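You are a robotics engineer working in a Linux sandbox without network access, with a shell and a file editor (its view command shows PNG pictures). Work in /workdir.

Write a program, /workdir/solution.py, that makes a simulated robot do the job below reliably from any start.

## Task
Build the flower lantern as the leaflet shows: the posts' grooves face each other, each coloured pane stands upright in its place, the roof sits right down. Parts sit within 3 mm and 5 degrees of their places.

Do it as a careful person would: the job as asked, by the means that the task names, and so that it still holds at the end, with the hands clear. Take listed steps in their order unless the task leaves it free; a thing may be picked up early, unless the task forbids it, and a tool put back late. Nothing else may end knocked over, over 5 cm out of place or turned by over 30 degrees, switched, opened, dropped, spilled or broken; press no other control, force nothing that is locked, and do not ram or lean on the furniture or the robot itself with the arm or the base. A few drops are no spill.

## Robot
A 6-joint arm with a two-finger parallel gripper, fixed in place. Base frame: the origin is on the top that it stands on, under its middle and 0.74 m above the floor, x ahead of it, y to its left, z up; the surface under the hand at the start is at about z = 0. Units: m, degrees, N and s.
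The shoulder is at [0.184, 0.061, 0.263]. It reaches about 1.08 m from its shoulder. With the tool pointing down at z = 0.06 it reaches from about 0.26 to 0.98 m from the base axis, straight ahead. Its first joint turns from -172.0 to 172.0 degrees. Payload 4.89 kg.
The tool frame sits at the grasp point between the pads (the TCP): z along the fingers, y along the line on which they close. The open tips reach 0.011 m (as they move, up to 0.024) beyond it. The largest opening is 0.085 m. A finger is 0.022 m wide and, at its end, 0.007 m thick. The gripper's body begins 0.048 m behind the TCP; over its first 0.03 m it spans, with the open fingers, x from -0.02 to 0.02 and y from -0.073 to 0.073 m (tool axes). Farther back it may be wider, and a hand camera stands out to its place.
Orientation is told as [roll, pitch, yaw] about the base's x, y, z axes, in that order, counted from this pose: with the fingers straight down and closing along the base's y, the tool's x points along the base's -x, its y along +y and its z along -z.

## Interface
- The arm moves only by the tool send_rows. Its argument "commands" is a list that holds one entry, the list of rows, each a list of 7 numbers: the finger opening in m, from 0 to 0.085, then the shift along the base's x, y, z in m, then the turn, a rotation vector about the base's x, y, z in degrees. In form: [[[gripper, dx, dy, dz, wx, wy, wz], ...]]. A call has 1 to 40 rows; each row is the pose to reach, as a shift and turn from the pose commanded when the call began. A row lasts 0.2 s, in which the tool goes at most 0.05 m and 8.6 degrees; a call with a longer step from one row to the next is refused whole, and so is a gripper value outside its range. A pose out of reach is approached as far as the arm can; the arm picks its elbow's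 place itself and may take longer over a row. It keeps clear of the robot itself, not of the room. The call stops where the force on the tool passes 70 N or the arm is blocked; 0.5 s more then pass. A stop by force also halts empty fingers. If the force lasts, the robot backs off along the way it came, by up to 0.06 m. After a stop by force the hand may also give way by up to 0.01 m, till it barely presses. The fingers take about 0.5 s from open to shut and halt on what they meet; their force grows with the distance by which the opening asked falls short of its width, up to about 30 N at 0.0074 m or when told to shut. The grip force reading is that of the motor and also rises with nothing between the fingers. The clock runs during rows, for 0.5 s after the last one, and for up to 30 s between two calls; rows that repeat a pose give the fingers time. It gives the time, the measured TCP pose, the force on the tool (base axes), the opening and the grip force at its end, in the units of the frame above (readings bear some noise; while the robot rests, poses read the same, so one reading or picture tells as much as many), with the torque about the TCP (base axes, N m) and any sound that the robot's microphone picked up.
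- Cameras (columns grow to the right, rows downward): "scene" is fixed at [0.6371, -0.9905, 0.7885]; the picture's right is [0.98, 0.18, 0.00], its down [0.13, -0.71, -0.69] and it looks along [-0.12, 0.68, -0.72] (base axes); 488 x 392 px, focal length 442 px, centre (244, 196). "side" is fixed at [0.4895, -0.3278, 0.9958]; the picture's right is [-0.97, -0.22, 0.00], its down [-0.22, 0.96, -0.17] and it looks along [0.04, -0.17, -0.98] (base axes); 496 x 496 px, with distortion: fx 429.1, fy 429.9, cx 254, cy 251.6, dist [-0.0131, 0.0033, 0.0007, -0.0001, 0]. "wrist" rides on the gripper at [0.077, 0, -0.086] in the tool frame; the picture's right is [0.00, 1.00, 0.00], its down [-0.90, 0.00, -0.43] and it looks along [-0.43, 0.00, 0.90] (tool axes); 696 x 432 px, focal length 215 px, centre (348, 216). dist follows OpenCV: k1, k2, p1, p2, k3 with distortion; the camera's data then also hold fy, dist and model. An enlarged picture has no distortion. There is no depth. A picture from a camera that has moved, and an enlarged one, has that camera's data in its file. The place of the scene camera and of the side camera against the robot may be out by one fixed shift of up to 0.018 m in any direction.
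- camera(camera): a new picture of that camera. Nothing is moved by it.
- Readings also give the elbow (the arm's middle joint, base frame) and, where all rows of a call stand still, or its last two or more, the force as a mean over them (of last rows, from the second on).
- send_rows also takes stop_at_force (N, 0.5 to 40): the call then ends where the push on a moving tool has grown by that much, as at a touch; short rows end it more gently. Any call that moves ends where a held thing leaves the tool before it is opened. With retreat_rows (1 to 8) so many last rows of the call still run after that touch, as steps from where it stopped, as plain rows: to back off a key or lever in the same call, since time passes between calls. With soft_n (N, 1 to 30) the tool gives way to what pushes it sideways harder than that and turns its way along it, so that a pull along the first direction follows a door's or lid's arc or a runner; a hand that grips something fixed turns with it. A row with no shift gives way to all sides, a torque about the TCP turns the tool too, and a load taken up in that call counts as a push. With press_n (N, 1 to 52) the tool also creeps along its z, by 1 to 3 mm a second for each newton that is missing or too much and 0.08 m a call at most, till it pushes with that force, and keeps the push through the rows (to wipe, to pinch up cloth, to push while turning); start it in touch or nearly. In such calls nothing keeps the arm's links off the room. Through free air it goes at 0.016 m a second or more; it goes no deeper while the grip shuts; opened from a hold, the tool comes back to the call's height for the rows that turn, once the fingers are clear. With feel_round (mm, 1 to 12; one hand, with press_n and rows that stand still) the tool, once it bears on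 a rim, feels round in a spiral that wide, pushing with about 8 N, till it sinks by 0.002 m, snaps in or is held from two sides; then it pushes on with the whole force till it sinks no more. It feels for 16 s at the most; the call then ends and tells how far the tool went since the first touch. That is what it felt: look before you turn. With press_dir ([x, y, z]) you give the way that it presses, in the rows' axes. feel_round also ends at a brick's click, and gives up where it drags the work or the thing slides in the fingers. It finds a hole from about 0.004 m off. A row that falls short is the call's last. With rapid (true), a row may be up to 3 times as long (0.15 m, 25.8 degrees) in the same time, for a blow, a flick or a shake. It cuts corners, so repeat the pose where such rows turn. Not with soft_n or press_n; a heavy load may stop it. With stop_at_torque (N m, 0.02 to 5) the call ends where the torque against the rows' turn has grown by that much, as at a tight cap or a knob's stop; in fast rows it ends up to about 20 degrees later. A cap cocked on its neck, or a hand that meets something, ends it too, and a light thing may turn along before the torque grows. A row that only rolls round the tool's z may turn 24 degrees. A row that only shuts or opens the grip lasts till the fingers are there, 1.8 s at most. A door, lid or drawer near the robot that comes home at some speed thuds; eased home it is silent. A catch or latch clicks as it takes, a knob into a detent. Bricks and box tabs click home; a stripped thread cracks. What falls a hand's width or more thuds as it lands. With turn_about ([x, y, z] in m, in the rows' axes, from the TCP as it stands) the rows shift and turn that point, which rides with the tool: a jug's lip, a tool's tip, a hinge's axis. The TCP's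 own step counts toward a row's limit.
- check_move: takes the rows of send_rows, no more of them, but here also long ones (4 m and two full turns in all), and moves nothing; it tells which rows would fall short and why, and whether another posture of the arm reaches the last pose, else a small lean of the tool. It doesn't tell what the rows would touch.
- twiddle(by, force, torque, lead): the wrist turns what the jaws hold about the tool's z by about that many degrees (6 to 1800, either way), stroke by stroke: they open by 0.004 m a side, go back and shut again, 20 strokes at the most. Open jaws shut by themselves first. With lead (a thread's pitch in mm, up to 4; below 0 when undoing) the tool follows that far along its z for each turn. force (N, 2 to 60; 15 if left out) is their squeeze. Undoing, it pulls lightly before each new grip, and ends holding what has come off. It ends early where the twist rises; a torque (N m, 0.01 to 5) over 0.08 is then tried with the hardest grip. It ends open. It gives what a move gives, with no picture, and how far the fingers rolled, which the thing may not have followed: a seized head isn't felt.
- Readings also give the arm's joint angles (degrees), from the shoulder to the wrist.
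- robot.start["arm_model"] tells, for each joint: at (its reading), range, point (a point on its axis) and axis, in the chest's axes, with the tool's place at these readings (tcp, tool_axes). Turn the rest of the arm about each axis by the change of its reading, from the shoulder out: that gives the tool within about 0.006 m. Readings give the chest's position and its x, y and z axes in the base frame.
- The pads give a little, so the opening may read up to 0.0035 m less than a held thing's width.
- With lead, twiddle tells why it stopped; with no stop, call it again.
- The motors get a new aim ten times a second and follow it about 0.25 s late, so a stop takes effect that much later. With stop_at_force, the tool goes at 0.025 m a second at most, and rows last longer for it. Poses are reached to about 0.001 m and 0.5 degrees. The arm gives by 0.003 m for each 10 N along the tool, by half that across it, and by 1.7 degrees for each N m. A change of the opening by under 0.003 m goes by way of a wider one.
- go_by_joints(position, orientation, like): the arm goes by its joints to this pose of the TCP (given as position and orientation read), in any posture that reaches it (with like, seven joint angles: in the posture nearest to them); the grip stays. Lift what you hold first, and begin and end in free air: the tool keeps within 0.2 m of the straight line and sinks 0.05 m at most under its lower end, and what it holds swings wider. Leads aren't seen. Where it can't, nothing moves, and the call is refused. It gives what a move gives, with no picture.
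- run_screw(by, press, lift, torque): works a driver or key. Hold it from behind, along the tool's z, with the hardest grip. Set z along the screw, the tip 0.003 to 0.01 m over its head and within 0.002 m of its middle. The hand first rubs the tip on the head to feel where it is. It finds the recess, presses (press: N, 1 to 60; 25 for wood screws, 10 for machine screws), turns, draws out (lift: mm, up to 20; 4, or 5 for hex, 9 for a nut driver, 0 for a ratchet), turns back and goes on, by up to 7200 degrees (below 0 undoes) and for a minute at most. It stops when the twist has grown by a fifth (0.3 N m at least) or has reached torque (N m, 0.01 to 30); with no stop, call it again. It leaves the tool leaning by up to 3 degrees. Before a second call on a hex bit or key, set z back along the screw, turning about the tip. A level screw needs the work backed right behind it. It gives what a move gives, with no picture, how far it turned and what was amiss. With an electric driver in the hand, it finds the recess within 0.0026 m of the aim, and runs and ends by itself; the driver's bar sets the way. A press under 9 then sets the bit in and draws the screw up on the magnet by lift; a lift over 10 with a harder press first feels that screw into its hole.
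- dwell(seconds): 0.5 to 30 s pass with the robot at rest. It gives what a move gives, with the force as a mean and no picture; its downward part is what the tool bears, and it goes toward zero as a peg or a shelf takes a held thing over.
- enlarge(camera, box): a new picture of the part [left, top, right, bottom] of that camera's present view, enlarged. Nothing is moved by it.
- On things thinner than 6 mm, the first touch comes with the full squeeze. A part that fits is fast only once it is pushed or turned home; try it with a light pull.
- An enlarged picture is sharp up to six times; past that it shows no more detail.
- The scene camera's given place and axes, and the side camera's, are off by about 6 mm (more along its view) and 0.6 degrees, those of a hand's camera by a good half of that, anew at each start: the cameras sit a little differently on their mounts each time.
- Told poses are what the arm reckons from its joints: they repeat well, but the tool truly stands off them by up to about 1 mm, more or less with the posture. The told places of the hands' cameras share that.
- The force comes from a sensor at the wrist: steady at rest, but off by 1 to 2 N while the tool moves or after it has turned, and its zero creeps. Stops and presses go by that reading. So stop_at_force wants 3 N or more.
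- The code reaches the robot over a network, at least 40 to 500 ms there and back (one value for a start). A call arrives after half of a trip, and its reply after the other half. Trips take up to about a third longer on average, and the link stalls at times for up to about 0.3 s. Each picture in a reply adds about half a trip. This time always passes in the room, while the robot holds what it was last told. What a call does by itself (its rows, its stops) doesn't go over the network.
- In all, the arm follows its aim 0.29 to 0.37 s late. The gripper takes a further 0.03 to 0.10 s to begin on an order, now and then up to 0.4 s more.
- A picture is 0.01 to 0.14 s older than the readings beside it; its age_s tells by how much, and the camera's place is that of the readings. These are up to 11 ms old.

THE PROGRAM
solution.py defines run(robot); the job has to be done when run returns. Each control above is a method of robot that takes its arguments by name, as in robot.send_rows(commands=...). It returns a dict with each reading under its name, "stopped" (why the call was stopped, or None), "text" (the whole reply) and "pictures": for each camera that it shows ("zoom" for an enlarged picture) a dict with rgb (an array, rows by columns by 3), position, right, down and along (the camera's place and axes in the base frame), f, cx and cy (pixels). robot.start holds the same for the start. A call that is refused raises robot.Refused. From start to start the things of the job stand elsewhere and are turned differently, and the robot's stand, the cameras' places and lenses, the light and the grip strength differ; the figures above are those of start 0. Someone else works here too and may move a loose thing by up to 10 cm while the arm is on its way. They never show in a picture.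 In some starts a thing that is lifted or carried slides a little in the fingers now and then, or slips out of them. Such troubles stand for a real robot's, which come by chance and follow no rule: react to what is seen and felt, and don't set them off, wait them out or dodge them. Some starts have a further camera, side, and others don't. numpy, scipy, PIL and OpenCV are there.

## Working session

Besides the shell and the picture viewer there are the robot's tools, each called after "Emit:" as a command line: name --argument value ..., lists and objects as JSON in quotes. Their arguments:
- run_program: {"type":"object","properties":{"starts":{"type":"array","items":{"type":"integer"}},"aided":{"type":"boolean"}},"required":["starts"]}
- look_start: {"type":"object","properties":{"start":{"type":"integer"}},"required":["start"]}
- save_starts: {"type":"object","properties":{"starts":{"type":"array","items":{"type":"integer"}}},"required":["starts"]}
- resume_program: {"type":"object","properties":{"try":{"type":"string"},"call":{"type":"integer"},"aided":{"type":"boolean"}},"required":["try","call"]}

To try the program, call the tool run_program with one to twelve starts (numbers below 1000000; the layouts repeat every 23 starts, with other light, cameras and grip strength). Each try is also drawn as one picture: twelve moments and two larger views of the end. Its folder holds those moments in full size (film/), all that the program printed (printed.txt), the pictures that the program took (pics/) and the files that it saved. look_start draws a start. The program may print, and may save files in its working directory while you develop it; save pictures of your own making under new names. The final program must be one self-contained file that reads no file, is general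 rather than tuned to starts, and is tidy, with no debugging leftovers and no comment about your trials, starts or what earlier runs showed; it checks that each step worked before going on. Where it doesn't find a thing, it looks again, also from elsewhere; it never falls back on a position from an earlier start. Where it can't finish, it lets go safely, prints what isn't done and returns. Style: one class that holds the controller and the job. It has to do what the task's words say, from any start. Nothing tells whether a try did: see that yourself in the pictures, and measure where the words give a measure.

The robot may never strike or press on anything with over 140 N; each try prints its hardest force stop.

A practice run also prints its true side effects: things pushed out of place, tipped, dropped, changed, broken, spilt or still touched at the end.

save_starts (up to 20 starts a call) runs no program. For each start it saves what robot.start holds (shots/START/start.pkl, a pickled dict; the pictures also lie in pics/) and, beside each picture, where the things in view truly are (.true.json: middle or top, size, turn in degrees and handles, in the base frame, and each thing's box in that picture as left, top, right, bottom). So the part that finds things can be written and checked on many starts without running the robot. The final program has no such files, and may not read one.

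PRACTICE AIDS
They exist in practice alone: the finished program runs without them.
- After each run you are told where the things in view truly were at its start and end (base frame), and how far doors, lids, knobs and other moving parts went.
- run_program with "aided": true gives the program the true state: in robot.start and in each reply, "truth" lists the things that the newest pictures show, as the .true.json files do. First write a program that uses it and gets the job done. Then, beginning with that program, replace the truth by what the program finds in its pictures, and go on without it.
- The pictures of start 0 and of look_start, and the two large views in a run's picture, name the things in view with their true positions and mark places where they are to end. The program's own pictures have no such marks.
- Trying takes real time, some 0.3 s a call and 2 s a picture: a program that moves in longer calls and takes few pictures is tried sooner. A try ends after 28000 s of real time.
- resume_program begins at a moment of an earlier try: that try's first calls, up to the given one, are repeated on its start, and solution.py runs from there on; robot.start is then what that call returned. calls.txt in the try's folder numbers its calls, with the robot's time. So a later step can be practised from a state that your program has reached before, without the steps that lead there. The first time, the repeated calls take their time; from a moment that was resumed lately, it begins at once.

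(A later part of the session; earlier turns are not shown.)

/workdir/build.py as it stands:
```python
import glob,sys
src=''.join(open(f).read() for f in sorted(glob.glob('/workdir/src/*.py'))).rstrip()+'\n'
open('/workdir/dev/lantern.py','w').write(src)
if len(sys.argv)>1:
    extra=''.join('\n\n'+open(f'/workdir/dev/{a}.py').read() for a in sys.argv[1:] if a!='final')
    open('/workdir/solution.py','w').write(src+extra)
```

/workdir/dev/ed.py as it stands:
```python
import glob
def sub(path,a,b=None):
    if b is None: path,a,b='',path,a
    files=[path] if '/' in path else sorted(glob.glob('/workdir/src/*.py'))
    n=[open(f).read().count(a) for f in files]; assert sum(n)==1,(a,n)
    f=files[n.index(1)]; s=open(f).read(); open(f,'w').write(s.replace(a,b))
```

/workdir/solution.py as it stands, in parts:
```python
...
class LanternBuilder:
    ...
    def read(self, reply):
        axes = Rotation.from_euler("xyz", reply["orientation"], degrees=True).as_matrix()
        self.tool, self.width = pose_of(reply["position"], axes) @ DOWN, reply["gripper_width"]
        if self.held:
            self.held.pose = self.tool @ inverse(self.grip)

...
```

```bash
cd /workdir && cat > /tmp/e.py <<'EOF'
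from ed import sub
sub('''Every thing has a small solid model whose edges are fitted to the hand camera's pictures. Grips are
chosen by testing''','''Every thing has a small solid model whose edges are fitted to the cameras' pictures. Grips are
chosen by testing''')
sub('''calibrates the hand's camera, and lists''','''calibrates the cameras, and lists''')
EOF
./p /tmp/e.py && python build.py final && awk 'length>120{print FILENAME": "FNR": "length}' solution.py; python -m pyflakes solution.py 2>&1 | head; python - <<'EOF'
import ast,re,collections
src=open('/workdir/solution.py').read()
tree=ast.parse(src)
names=collections.Counter(re.findall(r'[A-Za-z_][A-Za-z_0-9]*',src))
for n in ast.walk(tree):
    if isinstance(n,(ast.FunctionDef,ast.ClassDef)) and names[n.name]<2: print('unused def',n.name)
    if isinstance(n,ast.Name) and isinstance(n.ctx,ast.Store) and names[n.id]<2: print('unused name',n.id,n.lineno)
EOF
diff <(cat dev/final_035.py) solution.py | wc -l; df -h /workdir | tail -1; du -sh runs
```

```text
python3.13: No module named pyflakes
unused def run
unused def __init__
288
/dev/vda        252G   19G   63G  24% /
17G	runs
```

Emit:
run_program --starts '[412,413,414,415,416,417,418,419,420,421,422,406]'

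```text
start 412: the program ran to its end; ended at 447 s after 315 calls; force stops 0; side effects: none; picture: runs/051_start412/film.png
truly, at the start (base frame, m): lantern post middle [0.335, -0.252, 0.08], turned 45.0 degrees; lantern post middle [0.378, -0.294, 0.08], turned -45.0 degrees; lantern post middle [0.381, -0.206, 0.08], turned -135.0 degrees; lantern post middle [0.424, -0.248, 0.08], turned 135.0 degrees; pink flower pane middle [0.717, -0.492, 0.067], turned -45.0 degrees; yellow flower pane middle [0.639, -0.57, 0.067], turned -45.0 degrees; green flower pane middle [0.756, -0.453, 0.067], turned -45.0 degrees; blue flower pane middle [0.678, -0.531, 0.067], turned -45.0 degrees; battery candle middle [0.496, -0.565, 0.024], turned -136.0 degrees; lantern roof middle [0.474, -0.165, 0.038], turned -124.0 degrees; lantern base middle [0.526, -0.393, 0.029], turned -45.0 degrees; lantern work board middle [0.565, -0.354, 0.017], turned -45.0 degrees; lantern leaflet middle [0.759, -0.155, 0.133], turned -44.0 degrees
truly, at the end (base frame, m): lantern post middle [0.526, -0.454, 0.095], turned 45.0 degrees; lantern post middle [0.465, -0.393, 0.095], turned -45.0 degrees; lantern post middle [0.526, -0.332, 0.095], turned -135.0 degrees; lantern post middle [0.587, -0.393, 0.095], turned 135.0 degrees; pink flower pane middle [0.495, -0.424, 0.098], turned -45.0 degrees; yellow flower pane middle [0.556, -0.424, 0.098], turned -135.0 degrees; green flower pane middle [0.556, -0.362, 0.098], turned -45.0 degrees; blue flower pane middle [0.496, -0.363, 0.098], turned -135.0 degrees; battery candle middle [0.526, -0.393, 0.067], turned -136.0 degrees; lantern roof middle [0.527, -0.393, 0.182], turned -135.0 degrees; lantern base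 middle [0.526, -0.393, 0.029], turned -45.0 degrees; lantern work board middle [0.565, -0.354, 0.017], turned -45.0 degrees
The lantern is built.

start 413: the program ran to its end; ended at 540 s after 329 calls; force stops 0; side effects: none; picture: runs/051_start413/film.png
truly, at the start (base frame, m): lantern post middle [0.335, -0.393, 0.08], turned 45.0 degrees; lantern post middle [0.378, -0.436, 0.08], turned -45.0 degrees; lantern post middle [0.381, -0.347, 0.08], turned -135.0 degrees; lantern post middle [0.424, -0.39, 0.08], turned 135.0 degrees; pink flower pane middle [0.717, -0.634, 0.067], turned -45.0 degrees; yellow flower pane middle [0.639, -0.711, 0.067], turned -45.0 degrees; green flower pane middle [0.756, -0.595, 0.067], turned -45.0 degrees; blue flower pane middle [0.678, -0.672, 0.067], turned -45.0 degrees; battery candle middle [0.682, -0.542, 0.033], turned -29.0 degrees; lantern roof middle [0.517, -0.346, 0.038], turned -45.0 degrees; lantern leaflet middle [0.745, -0.289, 0.133], turned -46.0 degrees; lantern work board middle [0.565, -0.496, 0.017], turned -45.0 degrees; lantern base middle [0.526, -0.535, 0.029], turned -45.0 degrees
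truly, at the end (base frame, m): lantern post middle [0.526, -0.595, 0.095], turned 45.0 degrees; lantern post middle [0.465, -0.535, 0.095], turned -46.0 degrees; lantern post middle [0.587, -0.535, 0.095], turned 135.0 degrees; pink flower pane middle [0.496, -0.564, 0.098], turned -45.0 degrees; yellow flower pane middle [0.558, -0.565, 0.098], turned -135.0 degrees; lantern roof middle [0.526, -0.535, 0.182], turned -45.0 degrees; lantern base middle [0.526, -0.535, 0.029], turned -45.0 degrees; lantern work board middle [0.565, -0.496, 0.017], turned -45.0 degrees
The lantern is built.

start 414: the program ran to its end; ended at 504 s after 333 calls; force stops 0; side effects: none; picture: runs/051_start414/film.png
truly, at the start (base frame, m): lantern post middle [0.371, -0.287, 0.08], turned 45.0 degrees; lantern post middle [0.413, -0.33, 0.08], turned -45.0 degrees; lantern post middle [0.416, -0.241, 0.08], turned -135.0 degrees; lantern post middle [0.459, -0.284, 0.08], turned 135.0 degrees; pink flower pane middle [0.752, -0.528, 0.067], turned -45.0 degrees; yellow flower pane middle [0.675, -0.605, 0.067], turned -45.0 degrees; green flower pane middle [0.791, -0.489, 0.067], turned -45.0 degrees; blue flower pane middle [0.713, -0.566, 0.067], turned -45.0 degrees; battery candle middle [0.517, -0.609, 0.024], turned 115.0 degrees; lantern roof middle [0.552, -0.24, 0.038], turned -45.0 degrees
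truly, at the end (base frame, m): lantern post middle [0.561, -0.489, 0.095], turned 45.0 degrees; lantern post middle [0.501, -0.428, 0.095], turned -45.0 degrees; lantern post middle [0.562, -0.368, 0.095], turned -135.0 degrees; lantern post middle [0.622, -0.428, 0.095], turned 135.0 degrees; pink flower pane middle [0.531, -0.458, 0.098], turned -45.0 degrees; yellow flower pane middle [0.592, -0.459, 0.098], turned -135.0 degrees; green flower pane middle [0.592, -0.398, 0.098], turned -45.0 degrees; blue flower pane middle [0.531, -0.398, 0.098], turned -135.0 degrees; battery candle middle [0.561, -0.429, 0.067], turned 114.0 degrees; lantern roof middle [0.561, -0.429, 0.182], turned -45.0 degrees; lantern base middle [0.561, -0.429, 0.029], turned -45.0 degrees; lantern work board middle [0.6, -0.39, 0.017], turned -45.0 degrees; lantern leaflet middle [0.856, -0.251, 0.133], turned -45.0 degrees
candle: it is no longer where it was
The lantern is built.

start 415: the program ran to its end; ended at 443 s after 308 calls; force stops 0; side effects: none; picture: runs/051_start415/film.png
truly, at the start (base frame, m): lantern post middle [0.264, -0.393, 0.08], turned 45.0 degrees; lantern post middle [0.307, -0.436, 0.08], turned -45.0 degrees; lantern post middle [0.31, -0.347, 0.08], turned -135.0 degrees; lantern post middle [0.353, -0.39, 0.08], turned 135.0 degrees; pink flower pane middle [0.646, -0.634, 0.067], turned -45.0 degrees; yellow flower pane middle [0.568, -0.711, 0.067], turned -45.0 degrees; green flower pane middle [0.685, -0.595, 0.067], turned -45.0 degrees; blue flower pane middle [0.607, -0.672, 0.067], turned -45.0 degrees; battery candle middle [0.384, -0.726, 0.024], turned 63.0 degrees; lantern roof middle [0.446, -0.346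, 0.038], turned -45.0 degrees
truly, at the end (base frame, m): lantern post middle [0.456, -0.595, 0.095], turned 45.0 degrees; lantern post middle [0.395, -0.535, 0.095], turned -44.0 degrees; lantern post middle [0.456, -0.474, 0.095], turned -135.0 degrees; lantern post middle [0.516, -0.534, 0.095], turned 135.0 degrees; pink flower pane middle [0.425, -0.565, 0.098], turned -45.0 degrees; yellow flower pane middle [0.486, -0.565, 0.098], turned -135.0 degrees; green flower pane middle [0.486, -0.504, 0.098], turned -45.0 degrees; blue flower pane middle [0.425, -0.504, 0.098], turned -135.0 degrees; battery candle middle [0.456, -0.535, 0.067], turned 63.0 degrees; lantern roof middle [0.455, -0.534, 0.182], turned -45.0 degrees; lantern base middle [0.455, -0.535, 0.029], turned -45.0 degrees; lantern work board middle [0.494, -0.496, 0.017], turned -45.0 degrees; lantern leaflet middle [0.683, -0.304, 0.133], turned -46.0 degrees
The lantern is built.

start 416: the program ran to its end; ended at 495 s after 308 calls; force stops 0; side effects: none; picture: runs/051_start416/film.png
truly, at the start (base frame, m): lantern post middle [0.264, -0.393, 0.08], turned 45.0 degrees; lantern post middle [0.307, -0.436, 0.08], turned -45.0 degrees; lantern post middle [0.31, -0.347, 0.08], turned -135.0 degrees; lantern post middle [0.353, -0.39, 0.08], turned 135.0 degrees; pink flower pane middle [0.646, -0.634, 0.067], turned -45.0 degrees; yellow flower pane middle [0.568, -0.711, 0.067], turned -45.0 degrees; green flower pane middle [0.685, -0.595, 0.067], turned -45.0 degrees; blue flower pane middle [0.607, -0.672, 0.067], turned -45.0 degrees; battery candle middle [0.62, -0.476, 0.033], turned -87.0 degrees; lantern roof middle [0.446, -0.346, 0.038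], turned -45.0 degrees; lantern leaflet middle [0.715, -0.324, 0.133], turned -47.0 degrees; lantern base middle [0.455, -0.535, 0.029], turned -45.0 degrees; lantern work board middle [0.494, -0.496, 0.017], turned -45.0 degrees
truly, at the end (base frame, m): lantern post middle [0.456, -0.595, 0.095], turned 45.0 degrees; lantern post middle [0.394, -0.535, 0.095], turned -45.0 degrees; lantern post middle [0.455, -0.474, 0.095], turned -135.0 degrees; lantern post middle [0.516, -0.535, 0.095], turned 135.0 degrees; pink flower pane middle [0.425, -0.565, 0.098], turned -45.0 degrees; yellow flower pane middle [0.487, -0.565, 0.098], turned -135.0 degrees; green flower pane middle [0.486, -0.504, 0.098], turned -45.0 degrees; blue flower pane middle [0.425, -0.504, 0.098], turned -135.0 degrees; lantern roof middle [0.455, -0.535, 0.182], turned -45.0 degrees; lantern base middle [0.455, -0.535, 0.029], turned -45.0 degrees; lantern work board middle [0.494, -0.496, 0.017], turned -45.0 degrees; lantern leaflet middle [0.715, -0.324, 0.133], turned -47.0 degrees
The lantern is built.

start 417: the program ran to its end; ended at 506 s after 329 calls; force stops 0; side effects: none; picture: runs/051_start417/film.png
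truly, at the start (base frame, m): lantern post middle [0.3, -0.358, 0.08], turned 45.0 degrees; lantern post middle [0.342, -0.4, 0.08], turned -45.0 degrees; lantern post middle [0.346, -0.312, 0.08], turned -135.0 degrees; lantern post middle [0.388, -0.354, 0.08], turned 135.0 degrees; pink flower pane middle [0.682, -0.598, 0.067], turned -45.0 degrees; yellow flower pane middle [0.604, -0.676, 0.067], turned -45.0 degrees; green flower pane middle [0.721, -0.559, 0.067], turned -45.0 degrees; blue flower pane middle [0.643, -0.637, 0.067], turned -45.0 degrees; battery candle middle [0.534, -0.663, 0.033], turned -76.0 degrees; lantern roof middle [0.482, -0.31, 0.038], turned -45.0 degrees; lantern leaflet middle [0.742, -0.274, 0.133], turned -44.0 degrees; lantern base middle [0.491, -0.499, 0.029], turned -45.0 degrees; lantern work board middle [0.53, -0.46, 0.017], turned -45.0 degrees
truly, at the end (base frame, m): lantern post middle [0.491, -0.56, 0.095], turned 45.0 degrees; lantern post middle [0.43, -0.5, 0.095], turned -45.0 degrees; lantern post middle [0.491, -0.439, 0.095], turned -135.0 degrees; lantern post middle [0.552, -0.5, 0.095], turned 135.0 degrees; pink flower pane middle [0.46, -0.53, 0.098], turned -45.0 degrees; yellow flower pane middle [0.521, -0.531, 0.098], turned -135.0 degrees; green flower pane middle [0.521, -0.469, 0.098], turned -45.0 degrees; blue flower pane middle [0.46, -0.47, 0.098], turned -135.0 degrees; battery candle middle [0.49, -0.5, 0.067], turned -91.0 degrees; lantern roof middle [0.491, -0.5, 0.182], turned -45.0 degrees; lantern base middle [0.491, -0.499, 0.029], turned -45.0 degrees; lantern work board middle [0.53, -0.46, 0.017], turned -45.0 degrees
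The lantern is built.

start 418: the program ran to its end; ended at 629 s after 308 calls; force stops 0; side effects: none; picture: runs/051_start418/film.png
truly, at the start (base frame, m): lantern post middle [0.335, -0.322, 0.08], turned 45.0 degrees; lantern post middle [0.378, -0.365, 0.08], turned -45.0 degrees; lantern post middle [0.381, -0.276, 0.08], turned -135.0 degrees; lantern post middle [0.424, -0.319, 0.08], turned 135.0 degrees; pink flower pane middle [0.717, -0.563, 0.067], turned -45.0 degrees; yellow flower pane middle [0.639, -0.641, 0.067], turned -45.0 degrees; green flower pane middle [0.756, -0.524, 0.067], turned -45.0 degrees; blue flower pane middle [0.678, -0.602, 0.067], turned -45.0 degrees; battery candle middle [0.414, -0.626, 0.024], turned -138.0 degrees; lantern roof middle [0.517, -0.275, 0.038], turned -45.0 degrees; lantern base middle [0.526, -0.464, 0.029], turned -45.0 degrees; lantern work board middle [0.565, -0.425, 0.017], turned -45.0 degrees
truly, at the end (base frame, m): lantern post middle [0.526, -0.525, 0.095], turned 45.0 degrees; lantern post middle [0.465, -0.464, 0.095], turned -45.0 degrees; lantern post middle [0.526, -0.403, 0.095], turned -135.0 degrees; lantern post middle [0.587, -0.464, 0.095], turned 135.0 degrees; pink flower pane middle [0.496, -0.494, 0.098], turned -45.0 degrees; yellow flower pane middle [0.557, -0.494, 0.098], turned -135.0 degrees; green flower pane middle [0.556, -0.434, 0.098], turned -45.0 degrees; lantern roof middle [0.526, -0.464, 0.182], turned -45.0 degrees; lantern base middle [0.526, -0.464, 0.029], turned -45.0 degrees; lantern work board middle [0.565, -0.425, 0.017], turned -45.0 degrees
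The lantern is built.

start 419: the program ran to its end; ended at 624 s after 343 calls; force stops 0; side effects: none; picture: runs/051_start419/film.png
truly, at the start (base frame, m): lantern post middle [0.3, -0.358, 0.08], turned 45.0 degrees; lantern post middle [0.342, -0.4, 0.08], turned -45.0 degrees; lantern post middle [0.346, -0.312, 0.08], turned -135.0 degrees; lantern post middle [0.388, -0.354, 0.08], turned 135.0 degrees; pink flower pane middle [0.682, -0.598, 0.067], turned -45.0 degrees; yellow flower pane middle [0.604, -0.676, 0.067], turned -45.0 degrees; green flower pane middle [0.721, -0.559, 0.067], turned -45.0 degrees; blue flower pane middle [0.643, -0.637, 0.067], turned -45.0 degrees; battery candle middle [0.347, -0.71, 0.024], turned -130.0 degrees; lantern roof middle [0.482, -0.31, 0.038], turned -45.0 degrees; lantern leaflet middle [0.684, -0.232, 0.133], turned -46.0 degrees; lantern base middle [0.491, -0.499, 0.029], turned -45.0 degrees; lantern work board middle [0.53, -0.46, 0.017], turned -45.0 degrees
truly, at the end (base frame, m): lantern post middle [0.49, -0.56, 0.095], turned 45.0 degrees; lantern post middle [0.43, -0.499, 0.095], turned -45.0 degrees; lantern post middle [0.49, -0.439, 0.095], turned -135.0 degrees; lantern post middle [0.551, -0.5, 0.095], turned 135.0 degrees; pink flower pane middle [0.46, -0.53, 0.098], turned -45.0 degrees; yellow flower pane middle [0.521, -0.53, 0.098], turned -135.0 degrees; green flower pane middle [0.521, -0.469, 0.098], turned -45.0 degrees; blue flower pane middle [0.46, -0.469, 0.098], turned -135.0 degrees; battery candle middle [0.49, -0.5, 0.067], turned -131.0 degrees; lantern roof middle [0.491, -0.5, 0.182], turned -45.0 degrees; lantern base middle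 [0.49, -0.5, 0.029], turned -45.0 degrees; lantern work board middle [0.529, -0.461, 0.017], turned -45.0 degrees
The lantern is built.

start 420: the program ran to its end; ended at 512 s after 322 calls; force stops 0; side effects: none; picture: runs/051_start420/film.png
truly, at the start (base frame, m): lantern post middle [0.371, -0.287, 0.08], turned 45.0 degrees; lantern post middle [0.413, -0.33, 0.08], turned -45.0 degrees; lantern post middle [0.416, -0.241, 0.08], turned -135.0 degrees; lantern post middle [0.459, -0.284, 0.08], turned 135.0 degrees; pink flower pane middle [0.752, -0.528, 0.067], turned -45.0 degrees; yellow flower pane middle [0.675, -0.605, 0.067], turned -45.0 degrees; green flower pane middle [0.791, -0.489, 0.067], turned -45.0 degrees; blue flower pane middle [0.713, -0.566, 0.067], turned -45.0 degrees; battery candle middle [0.787, -0.617, 0.033], turned 0.0 degrees; lantern roof middle [0.552, -0.24, 0.038], turned -45.0 degrees; lantern base middle [0.561, -0.429, 0.029], turned -45.0 degrees
truly, at the end (base frame, m): lantern post middle [0.561, -0.489, 0.095], turned 45.0 degrees; lantern post middle [0.5, -0.428, 0.095], turned -45.0 degrees; lantern post middle [0.622, -0.429, 0.095], turned 135.0 degrees; pink flower pane middle [0.53, -0.459, 0.098], turned -45.0 degrees; yellow flower pane middle [0.592, -0.459, 0.098], turned -135.0 degrees; green flower pane middle [0.591, -0.398, 0.098], turned -45.0 degrees; blue flower pane middle [0.531, -0.398, 0.098], turned -135.0 degrees; battery candle middle [0.562, -0.428, 0.067], turned -4.0 degrees; lantern roof middle [0.562, -0.428, 0.182], turned -45.0 degrees; lantern base middle [0.561, -0.429, 0.029], turned -45.0 degrees; lantern work board middle [0.6, -0.39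, 0.017], turned -45.0 degrees; lantern leaflet middle [0.777, -0.185, 0.133], turned -44.0 degrees
The lantern is built.

start 421: the program ran to its end; ended at 450 s after 308 calls; force stops 0; side effects: none; picture: runs/051_start421/film.png
truly, at the start (base frame, m): lantern post middle [0.264, -0.393, 0.08], turned 45.0 degrees; lantern post middle [0.307, -0.436, 0.08], turned -45.0 degrees; lantern post middle [0.31, -0.347, 0.08], turned -135.0 degrees; lantern post middle [0.353, -0.39, 0.08], turned 135.0 degrees; pink flower pane middle [0.646, -0.634, 0.067], turned -45.0 degrees; yellow flower pane middle [0.568, -0.711, 0.067], turned -45.0 degrees; green flower pane middle [0.685, -0.595, 0.067], turned -45.0 degrees; blue flower pane middle [0.607, -0.672, 0.067], turned -45.0 degrees; battery candle middle [0.6, -0.577, 0.033], turned -45.0 degrees; lantern roof middle [0.446, -0.346, 0.038], turned -45.0 degrees; lantern base middle [0.455, -0.535, 0.029], turned -45.0 degrees; lantern work board middle [0.494, -0.496, 0.017], turned -45.0 degrees
truly, at the end (base frame, m): lantern post middle [0.456, -0.595, 0.095], turned 45.0 degrees; lantern post middle [0.395, -0.534, 0.095], turned -45.0 degrees; lantern post middle [0.456, -0.474, 0.095], turned -135.0 degrees; lantern post middle [0.516, -0.534, 0.095], turned 135.0 degrees; pink flower pane middle [0.425, -0.564, 0.098], turned -45.0 degrees; yellow flower pane middle [0.487, -0.565, 0.098], turned -135.0 degrees; green flower pane middle [0.486, -0.503, 0.098], turned -45.0 degrees; blue flower pane middle [0.425, -0.503, 0.098], turned -135.0 degrees; battery candle middle [0.456, -0.534, 0.067], turned -36.0 degrees; lantern roof middle [0.456, -0.534, 0.182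], turned -45.0 degrees; lantern base middle [0.456, -0.534, 0.029], turned -45.0 degrees; lantern work board middle [0.494, -0.496, 0.017], turned -45.0 degrees; lantern leaflet middle [0.706, -0.314, 0.133], turned -46.0 degrees
The lantern is built.

start 422: the program ran to its end; ended at 563 s after 308 calls; force stops 0; side effects: none; picture: runs/051_start422/film.png
truly, at the start (base frame, m): lantern post middle [0.335, -0.252, 0.08], turned 45.0 degrees; lantern post middle [0.378, -0.294, 0.08], turned -45.0 degrees; lantern post middle [0.381, -0.206, 0.08], turned -135.0 degrees; lantern post middle [0.424, -0.248, 0.08], turned 135.0 degrees; pink flower pane middle [0.717, -0.492, 0.067], turned -45.0 degrees; yellow flower pane middle [0.639, -0.57, 0.067], turned -45.0 degrees; green flower pane middle [0.756, -0.453, 0.067], turned -45.0 degrees; blue flower pane middle [0.678, -0.531, 0.067], turned -45.0 degrees; battery candle middle [0.609, -0.635, 0.028], turned 95.0 degrees; lantern roof middle [0.517, -0.204, 0.038], turned -45.0 degrees; lantern base middle [0.526, -0.393, 0.029], turned -45.0 degrees; lantern work board middle [0.565, -0.354, 0.017], turned -45.0 degrees; lantern leaflet middle [0.744, -0.136, 0.133], turned -44.0 degrees
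truly, at the end (base frame, m): lantern post middle [0.526, -0.454, 0.095], turned 45.0 degrees; lantern post middle [0.465, -0.393, 0.095], turned -45.0 degrees; lantern post middle [0.526, -0.332, 0.095], turned -135.0 degrees; lantern post middle [0.587, -0.393, 0.095], turned 135.0 degrees; pink flower pane middle [0.495, -0.424, 0.098], turned -45.0 degrees; yellow flower pane middle [0.557, -0.424, 0.098], turned -135.0 degrees; green flower pane middle [0.556, -0.363, 0.098], turned -45.0 degrees; blue flower pane middle [0.496, -0.363, 0.098], turned -135.0 degrees; battery candle middle [0.526, -0.393, 0.067], turned 93.0 degrees; lantern roof middle [0.525, -0.393, 0.182], turned -45.0 degrees; lantern base middle [0.526, -0.393, 0.029], turned -45.0 degrees; lantern work board middle [0.565, -0.355, 0.017], turned -45.0 degrees
The lantern is built.

start 406: the program ran to its end; ended at 774 s after 613 calls; force stops 0; side effects: none; picture: runs/051_start406/film.png
truly, at the start (base frame, m): lantern post middle [0.3, -0.358, 0.08], turned 45.0 degrees; lantern post middle [0.342, -0.4, 0.08], turned -45.0 degrees; lantern post middle [0.346, -0.312, 0.08], turned -135.0 degrees; lantern post middle [0.388, -0.354, 0.08], turned 135.0 degrees; pink flower pane middle [0.682, -0.598, 0.067], turned -45.0 degrees; yellow flower pane middle [0.604, -0.676, 0.067], turned -45.0 degrees; green flower pane middle [0.721, -0.559, 0.067], turned -45.0 degrees; blue flower pane middle [0.643, -0.637, 0.067], turned -45.0 degrees; battery candle middle [0.684, -0.716, 0.033], turned 168.0 degrees; lantern roof middle [0.482, -0.31, 0.038], turned -45.0 degrees; lantern base middle [0.491, -0.499, 0.029], turned -45.0 degrees
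truly, at the end (base frame, m): lantern post middle [0.49, -0.56, 0.095], turned 45.0 degrees; lantern post middle [0.43, -0.499, 0.095], turned -45.0 degrees; lantern post middle [0.491, -0.438, 0.095], turned -135.0 degrees; lantern post middle [0.551, -0.499, 0.095], turned 135.0 degrees; pink flower pane middle [0.46, -0.529, 0.098], turned -46.0 degrees; yellow flower pane middle [0.52, -0.53, 0.098], turned -135.0 degrees; blue flower pane middle [0.46, -0.469, 0.098], turned -135.0 degrees; lantern roof middle [0.49, -0.499, 0.182], turned -45.0 degrees; lantern base middle [0.49, -0.499, 0.029], turned -45.0 degrees; lantern work board middle [0.529, -0.46, 0.017], turned -45.0 degrees
roof: it slipped out of the fingers
The lantern is built.
```

View /workdir/runs/051_start413/film.png

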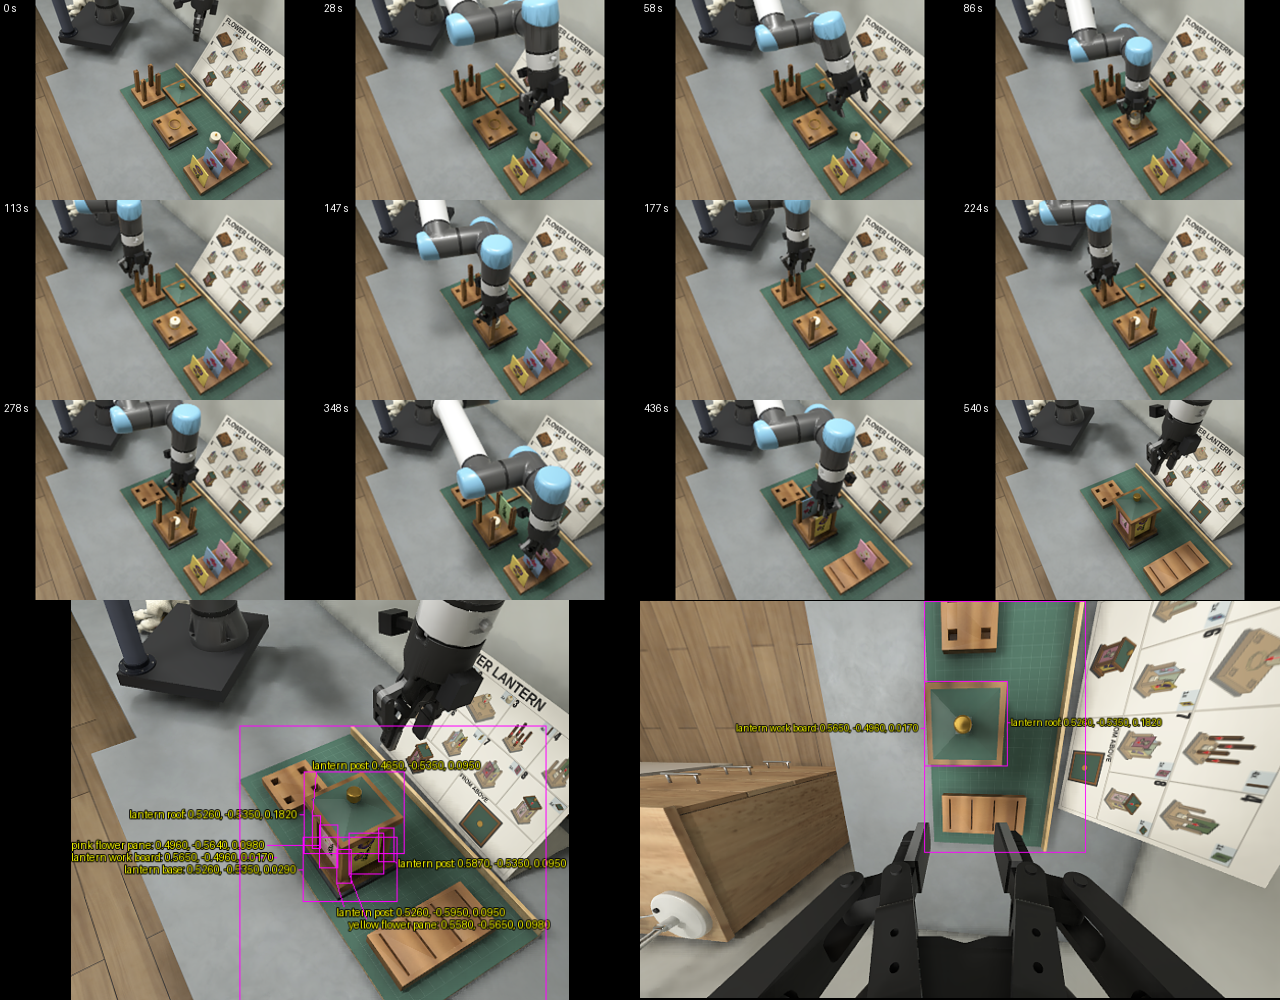

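View /workdir/runs/051_start406/film.png

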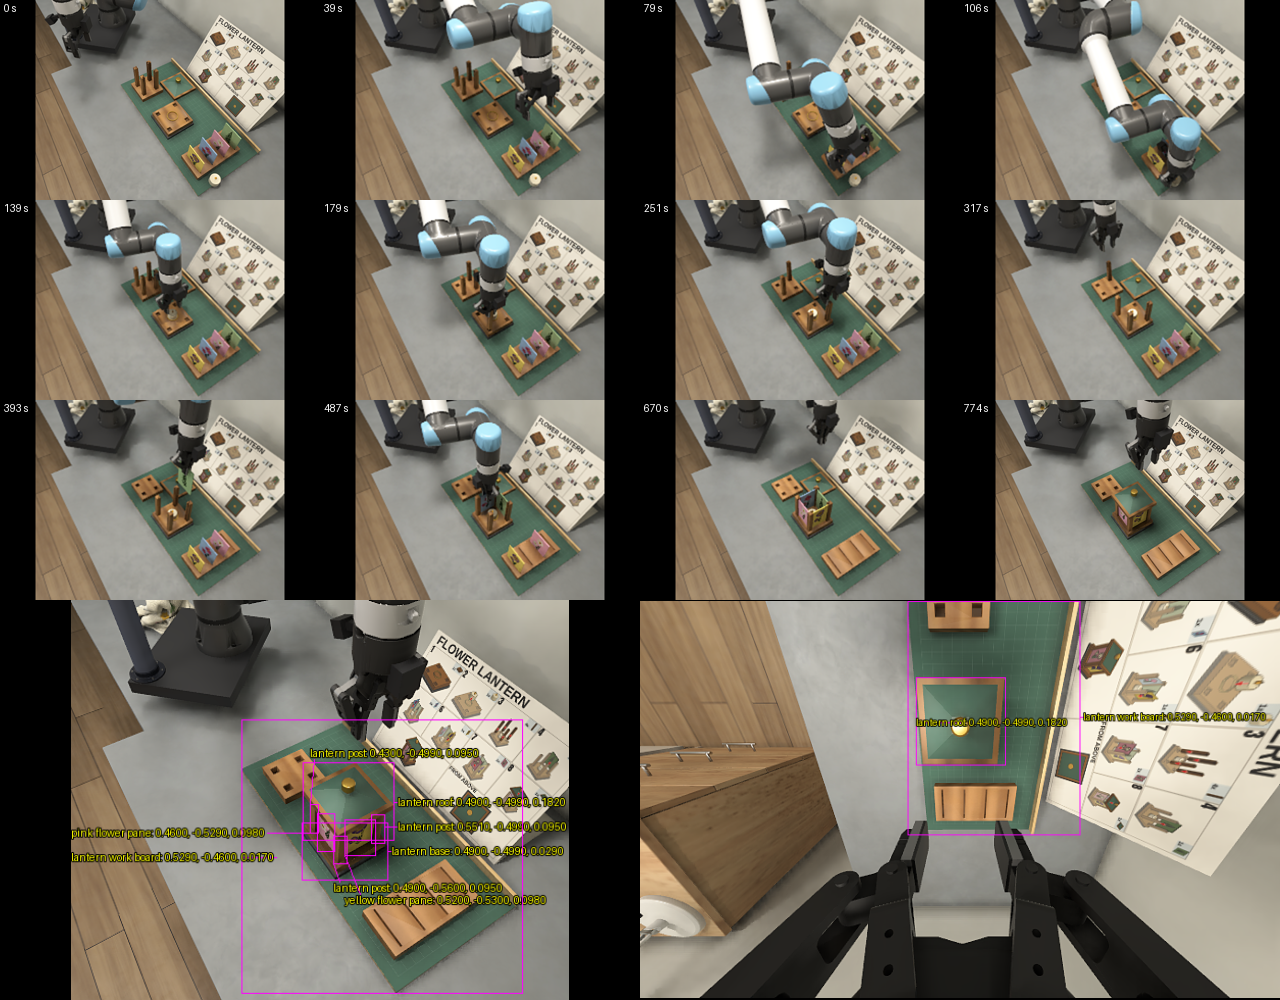

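```bash
cd /workdir && cp solution.py dev/final_051.py && ls runs/051_start413 runs/051_start413/film && ls runs/051_start413/pics | tail -8
```

```text
runs/051_start413:
calls.txt
film
film.png
pics
printed.txt
solution.py

runs/051_start413/film:
00_0s.png
01_28s.png
02_58s.png
03_86s.png
04_113s.png
05_147s.png
06_177s.png
07_224s.png
08_278s.png
09_348s.png
10_436s.png
11_540s.png
359_zoom.json
359_zoom.png
360_zoom.json
360_zoom.png
367_zoom.json
367_zoom.png
369_zoom.json
369_zoom.png
```

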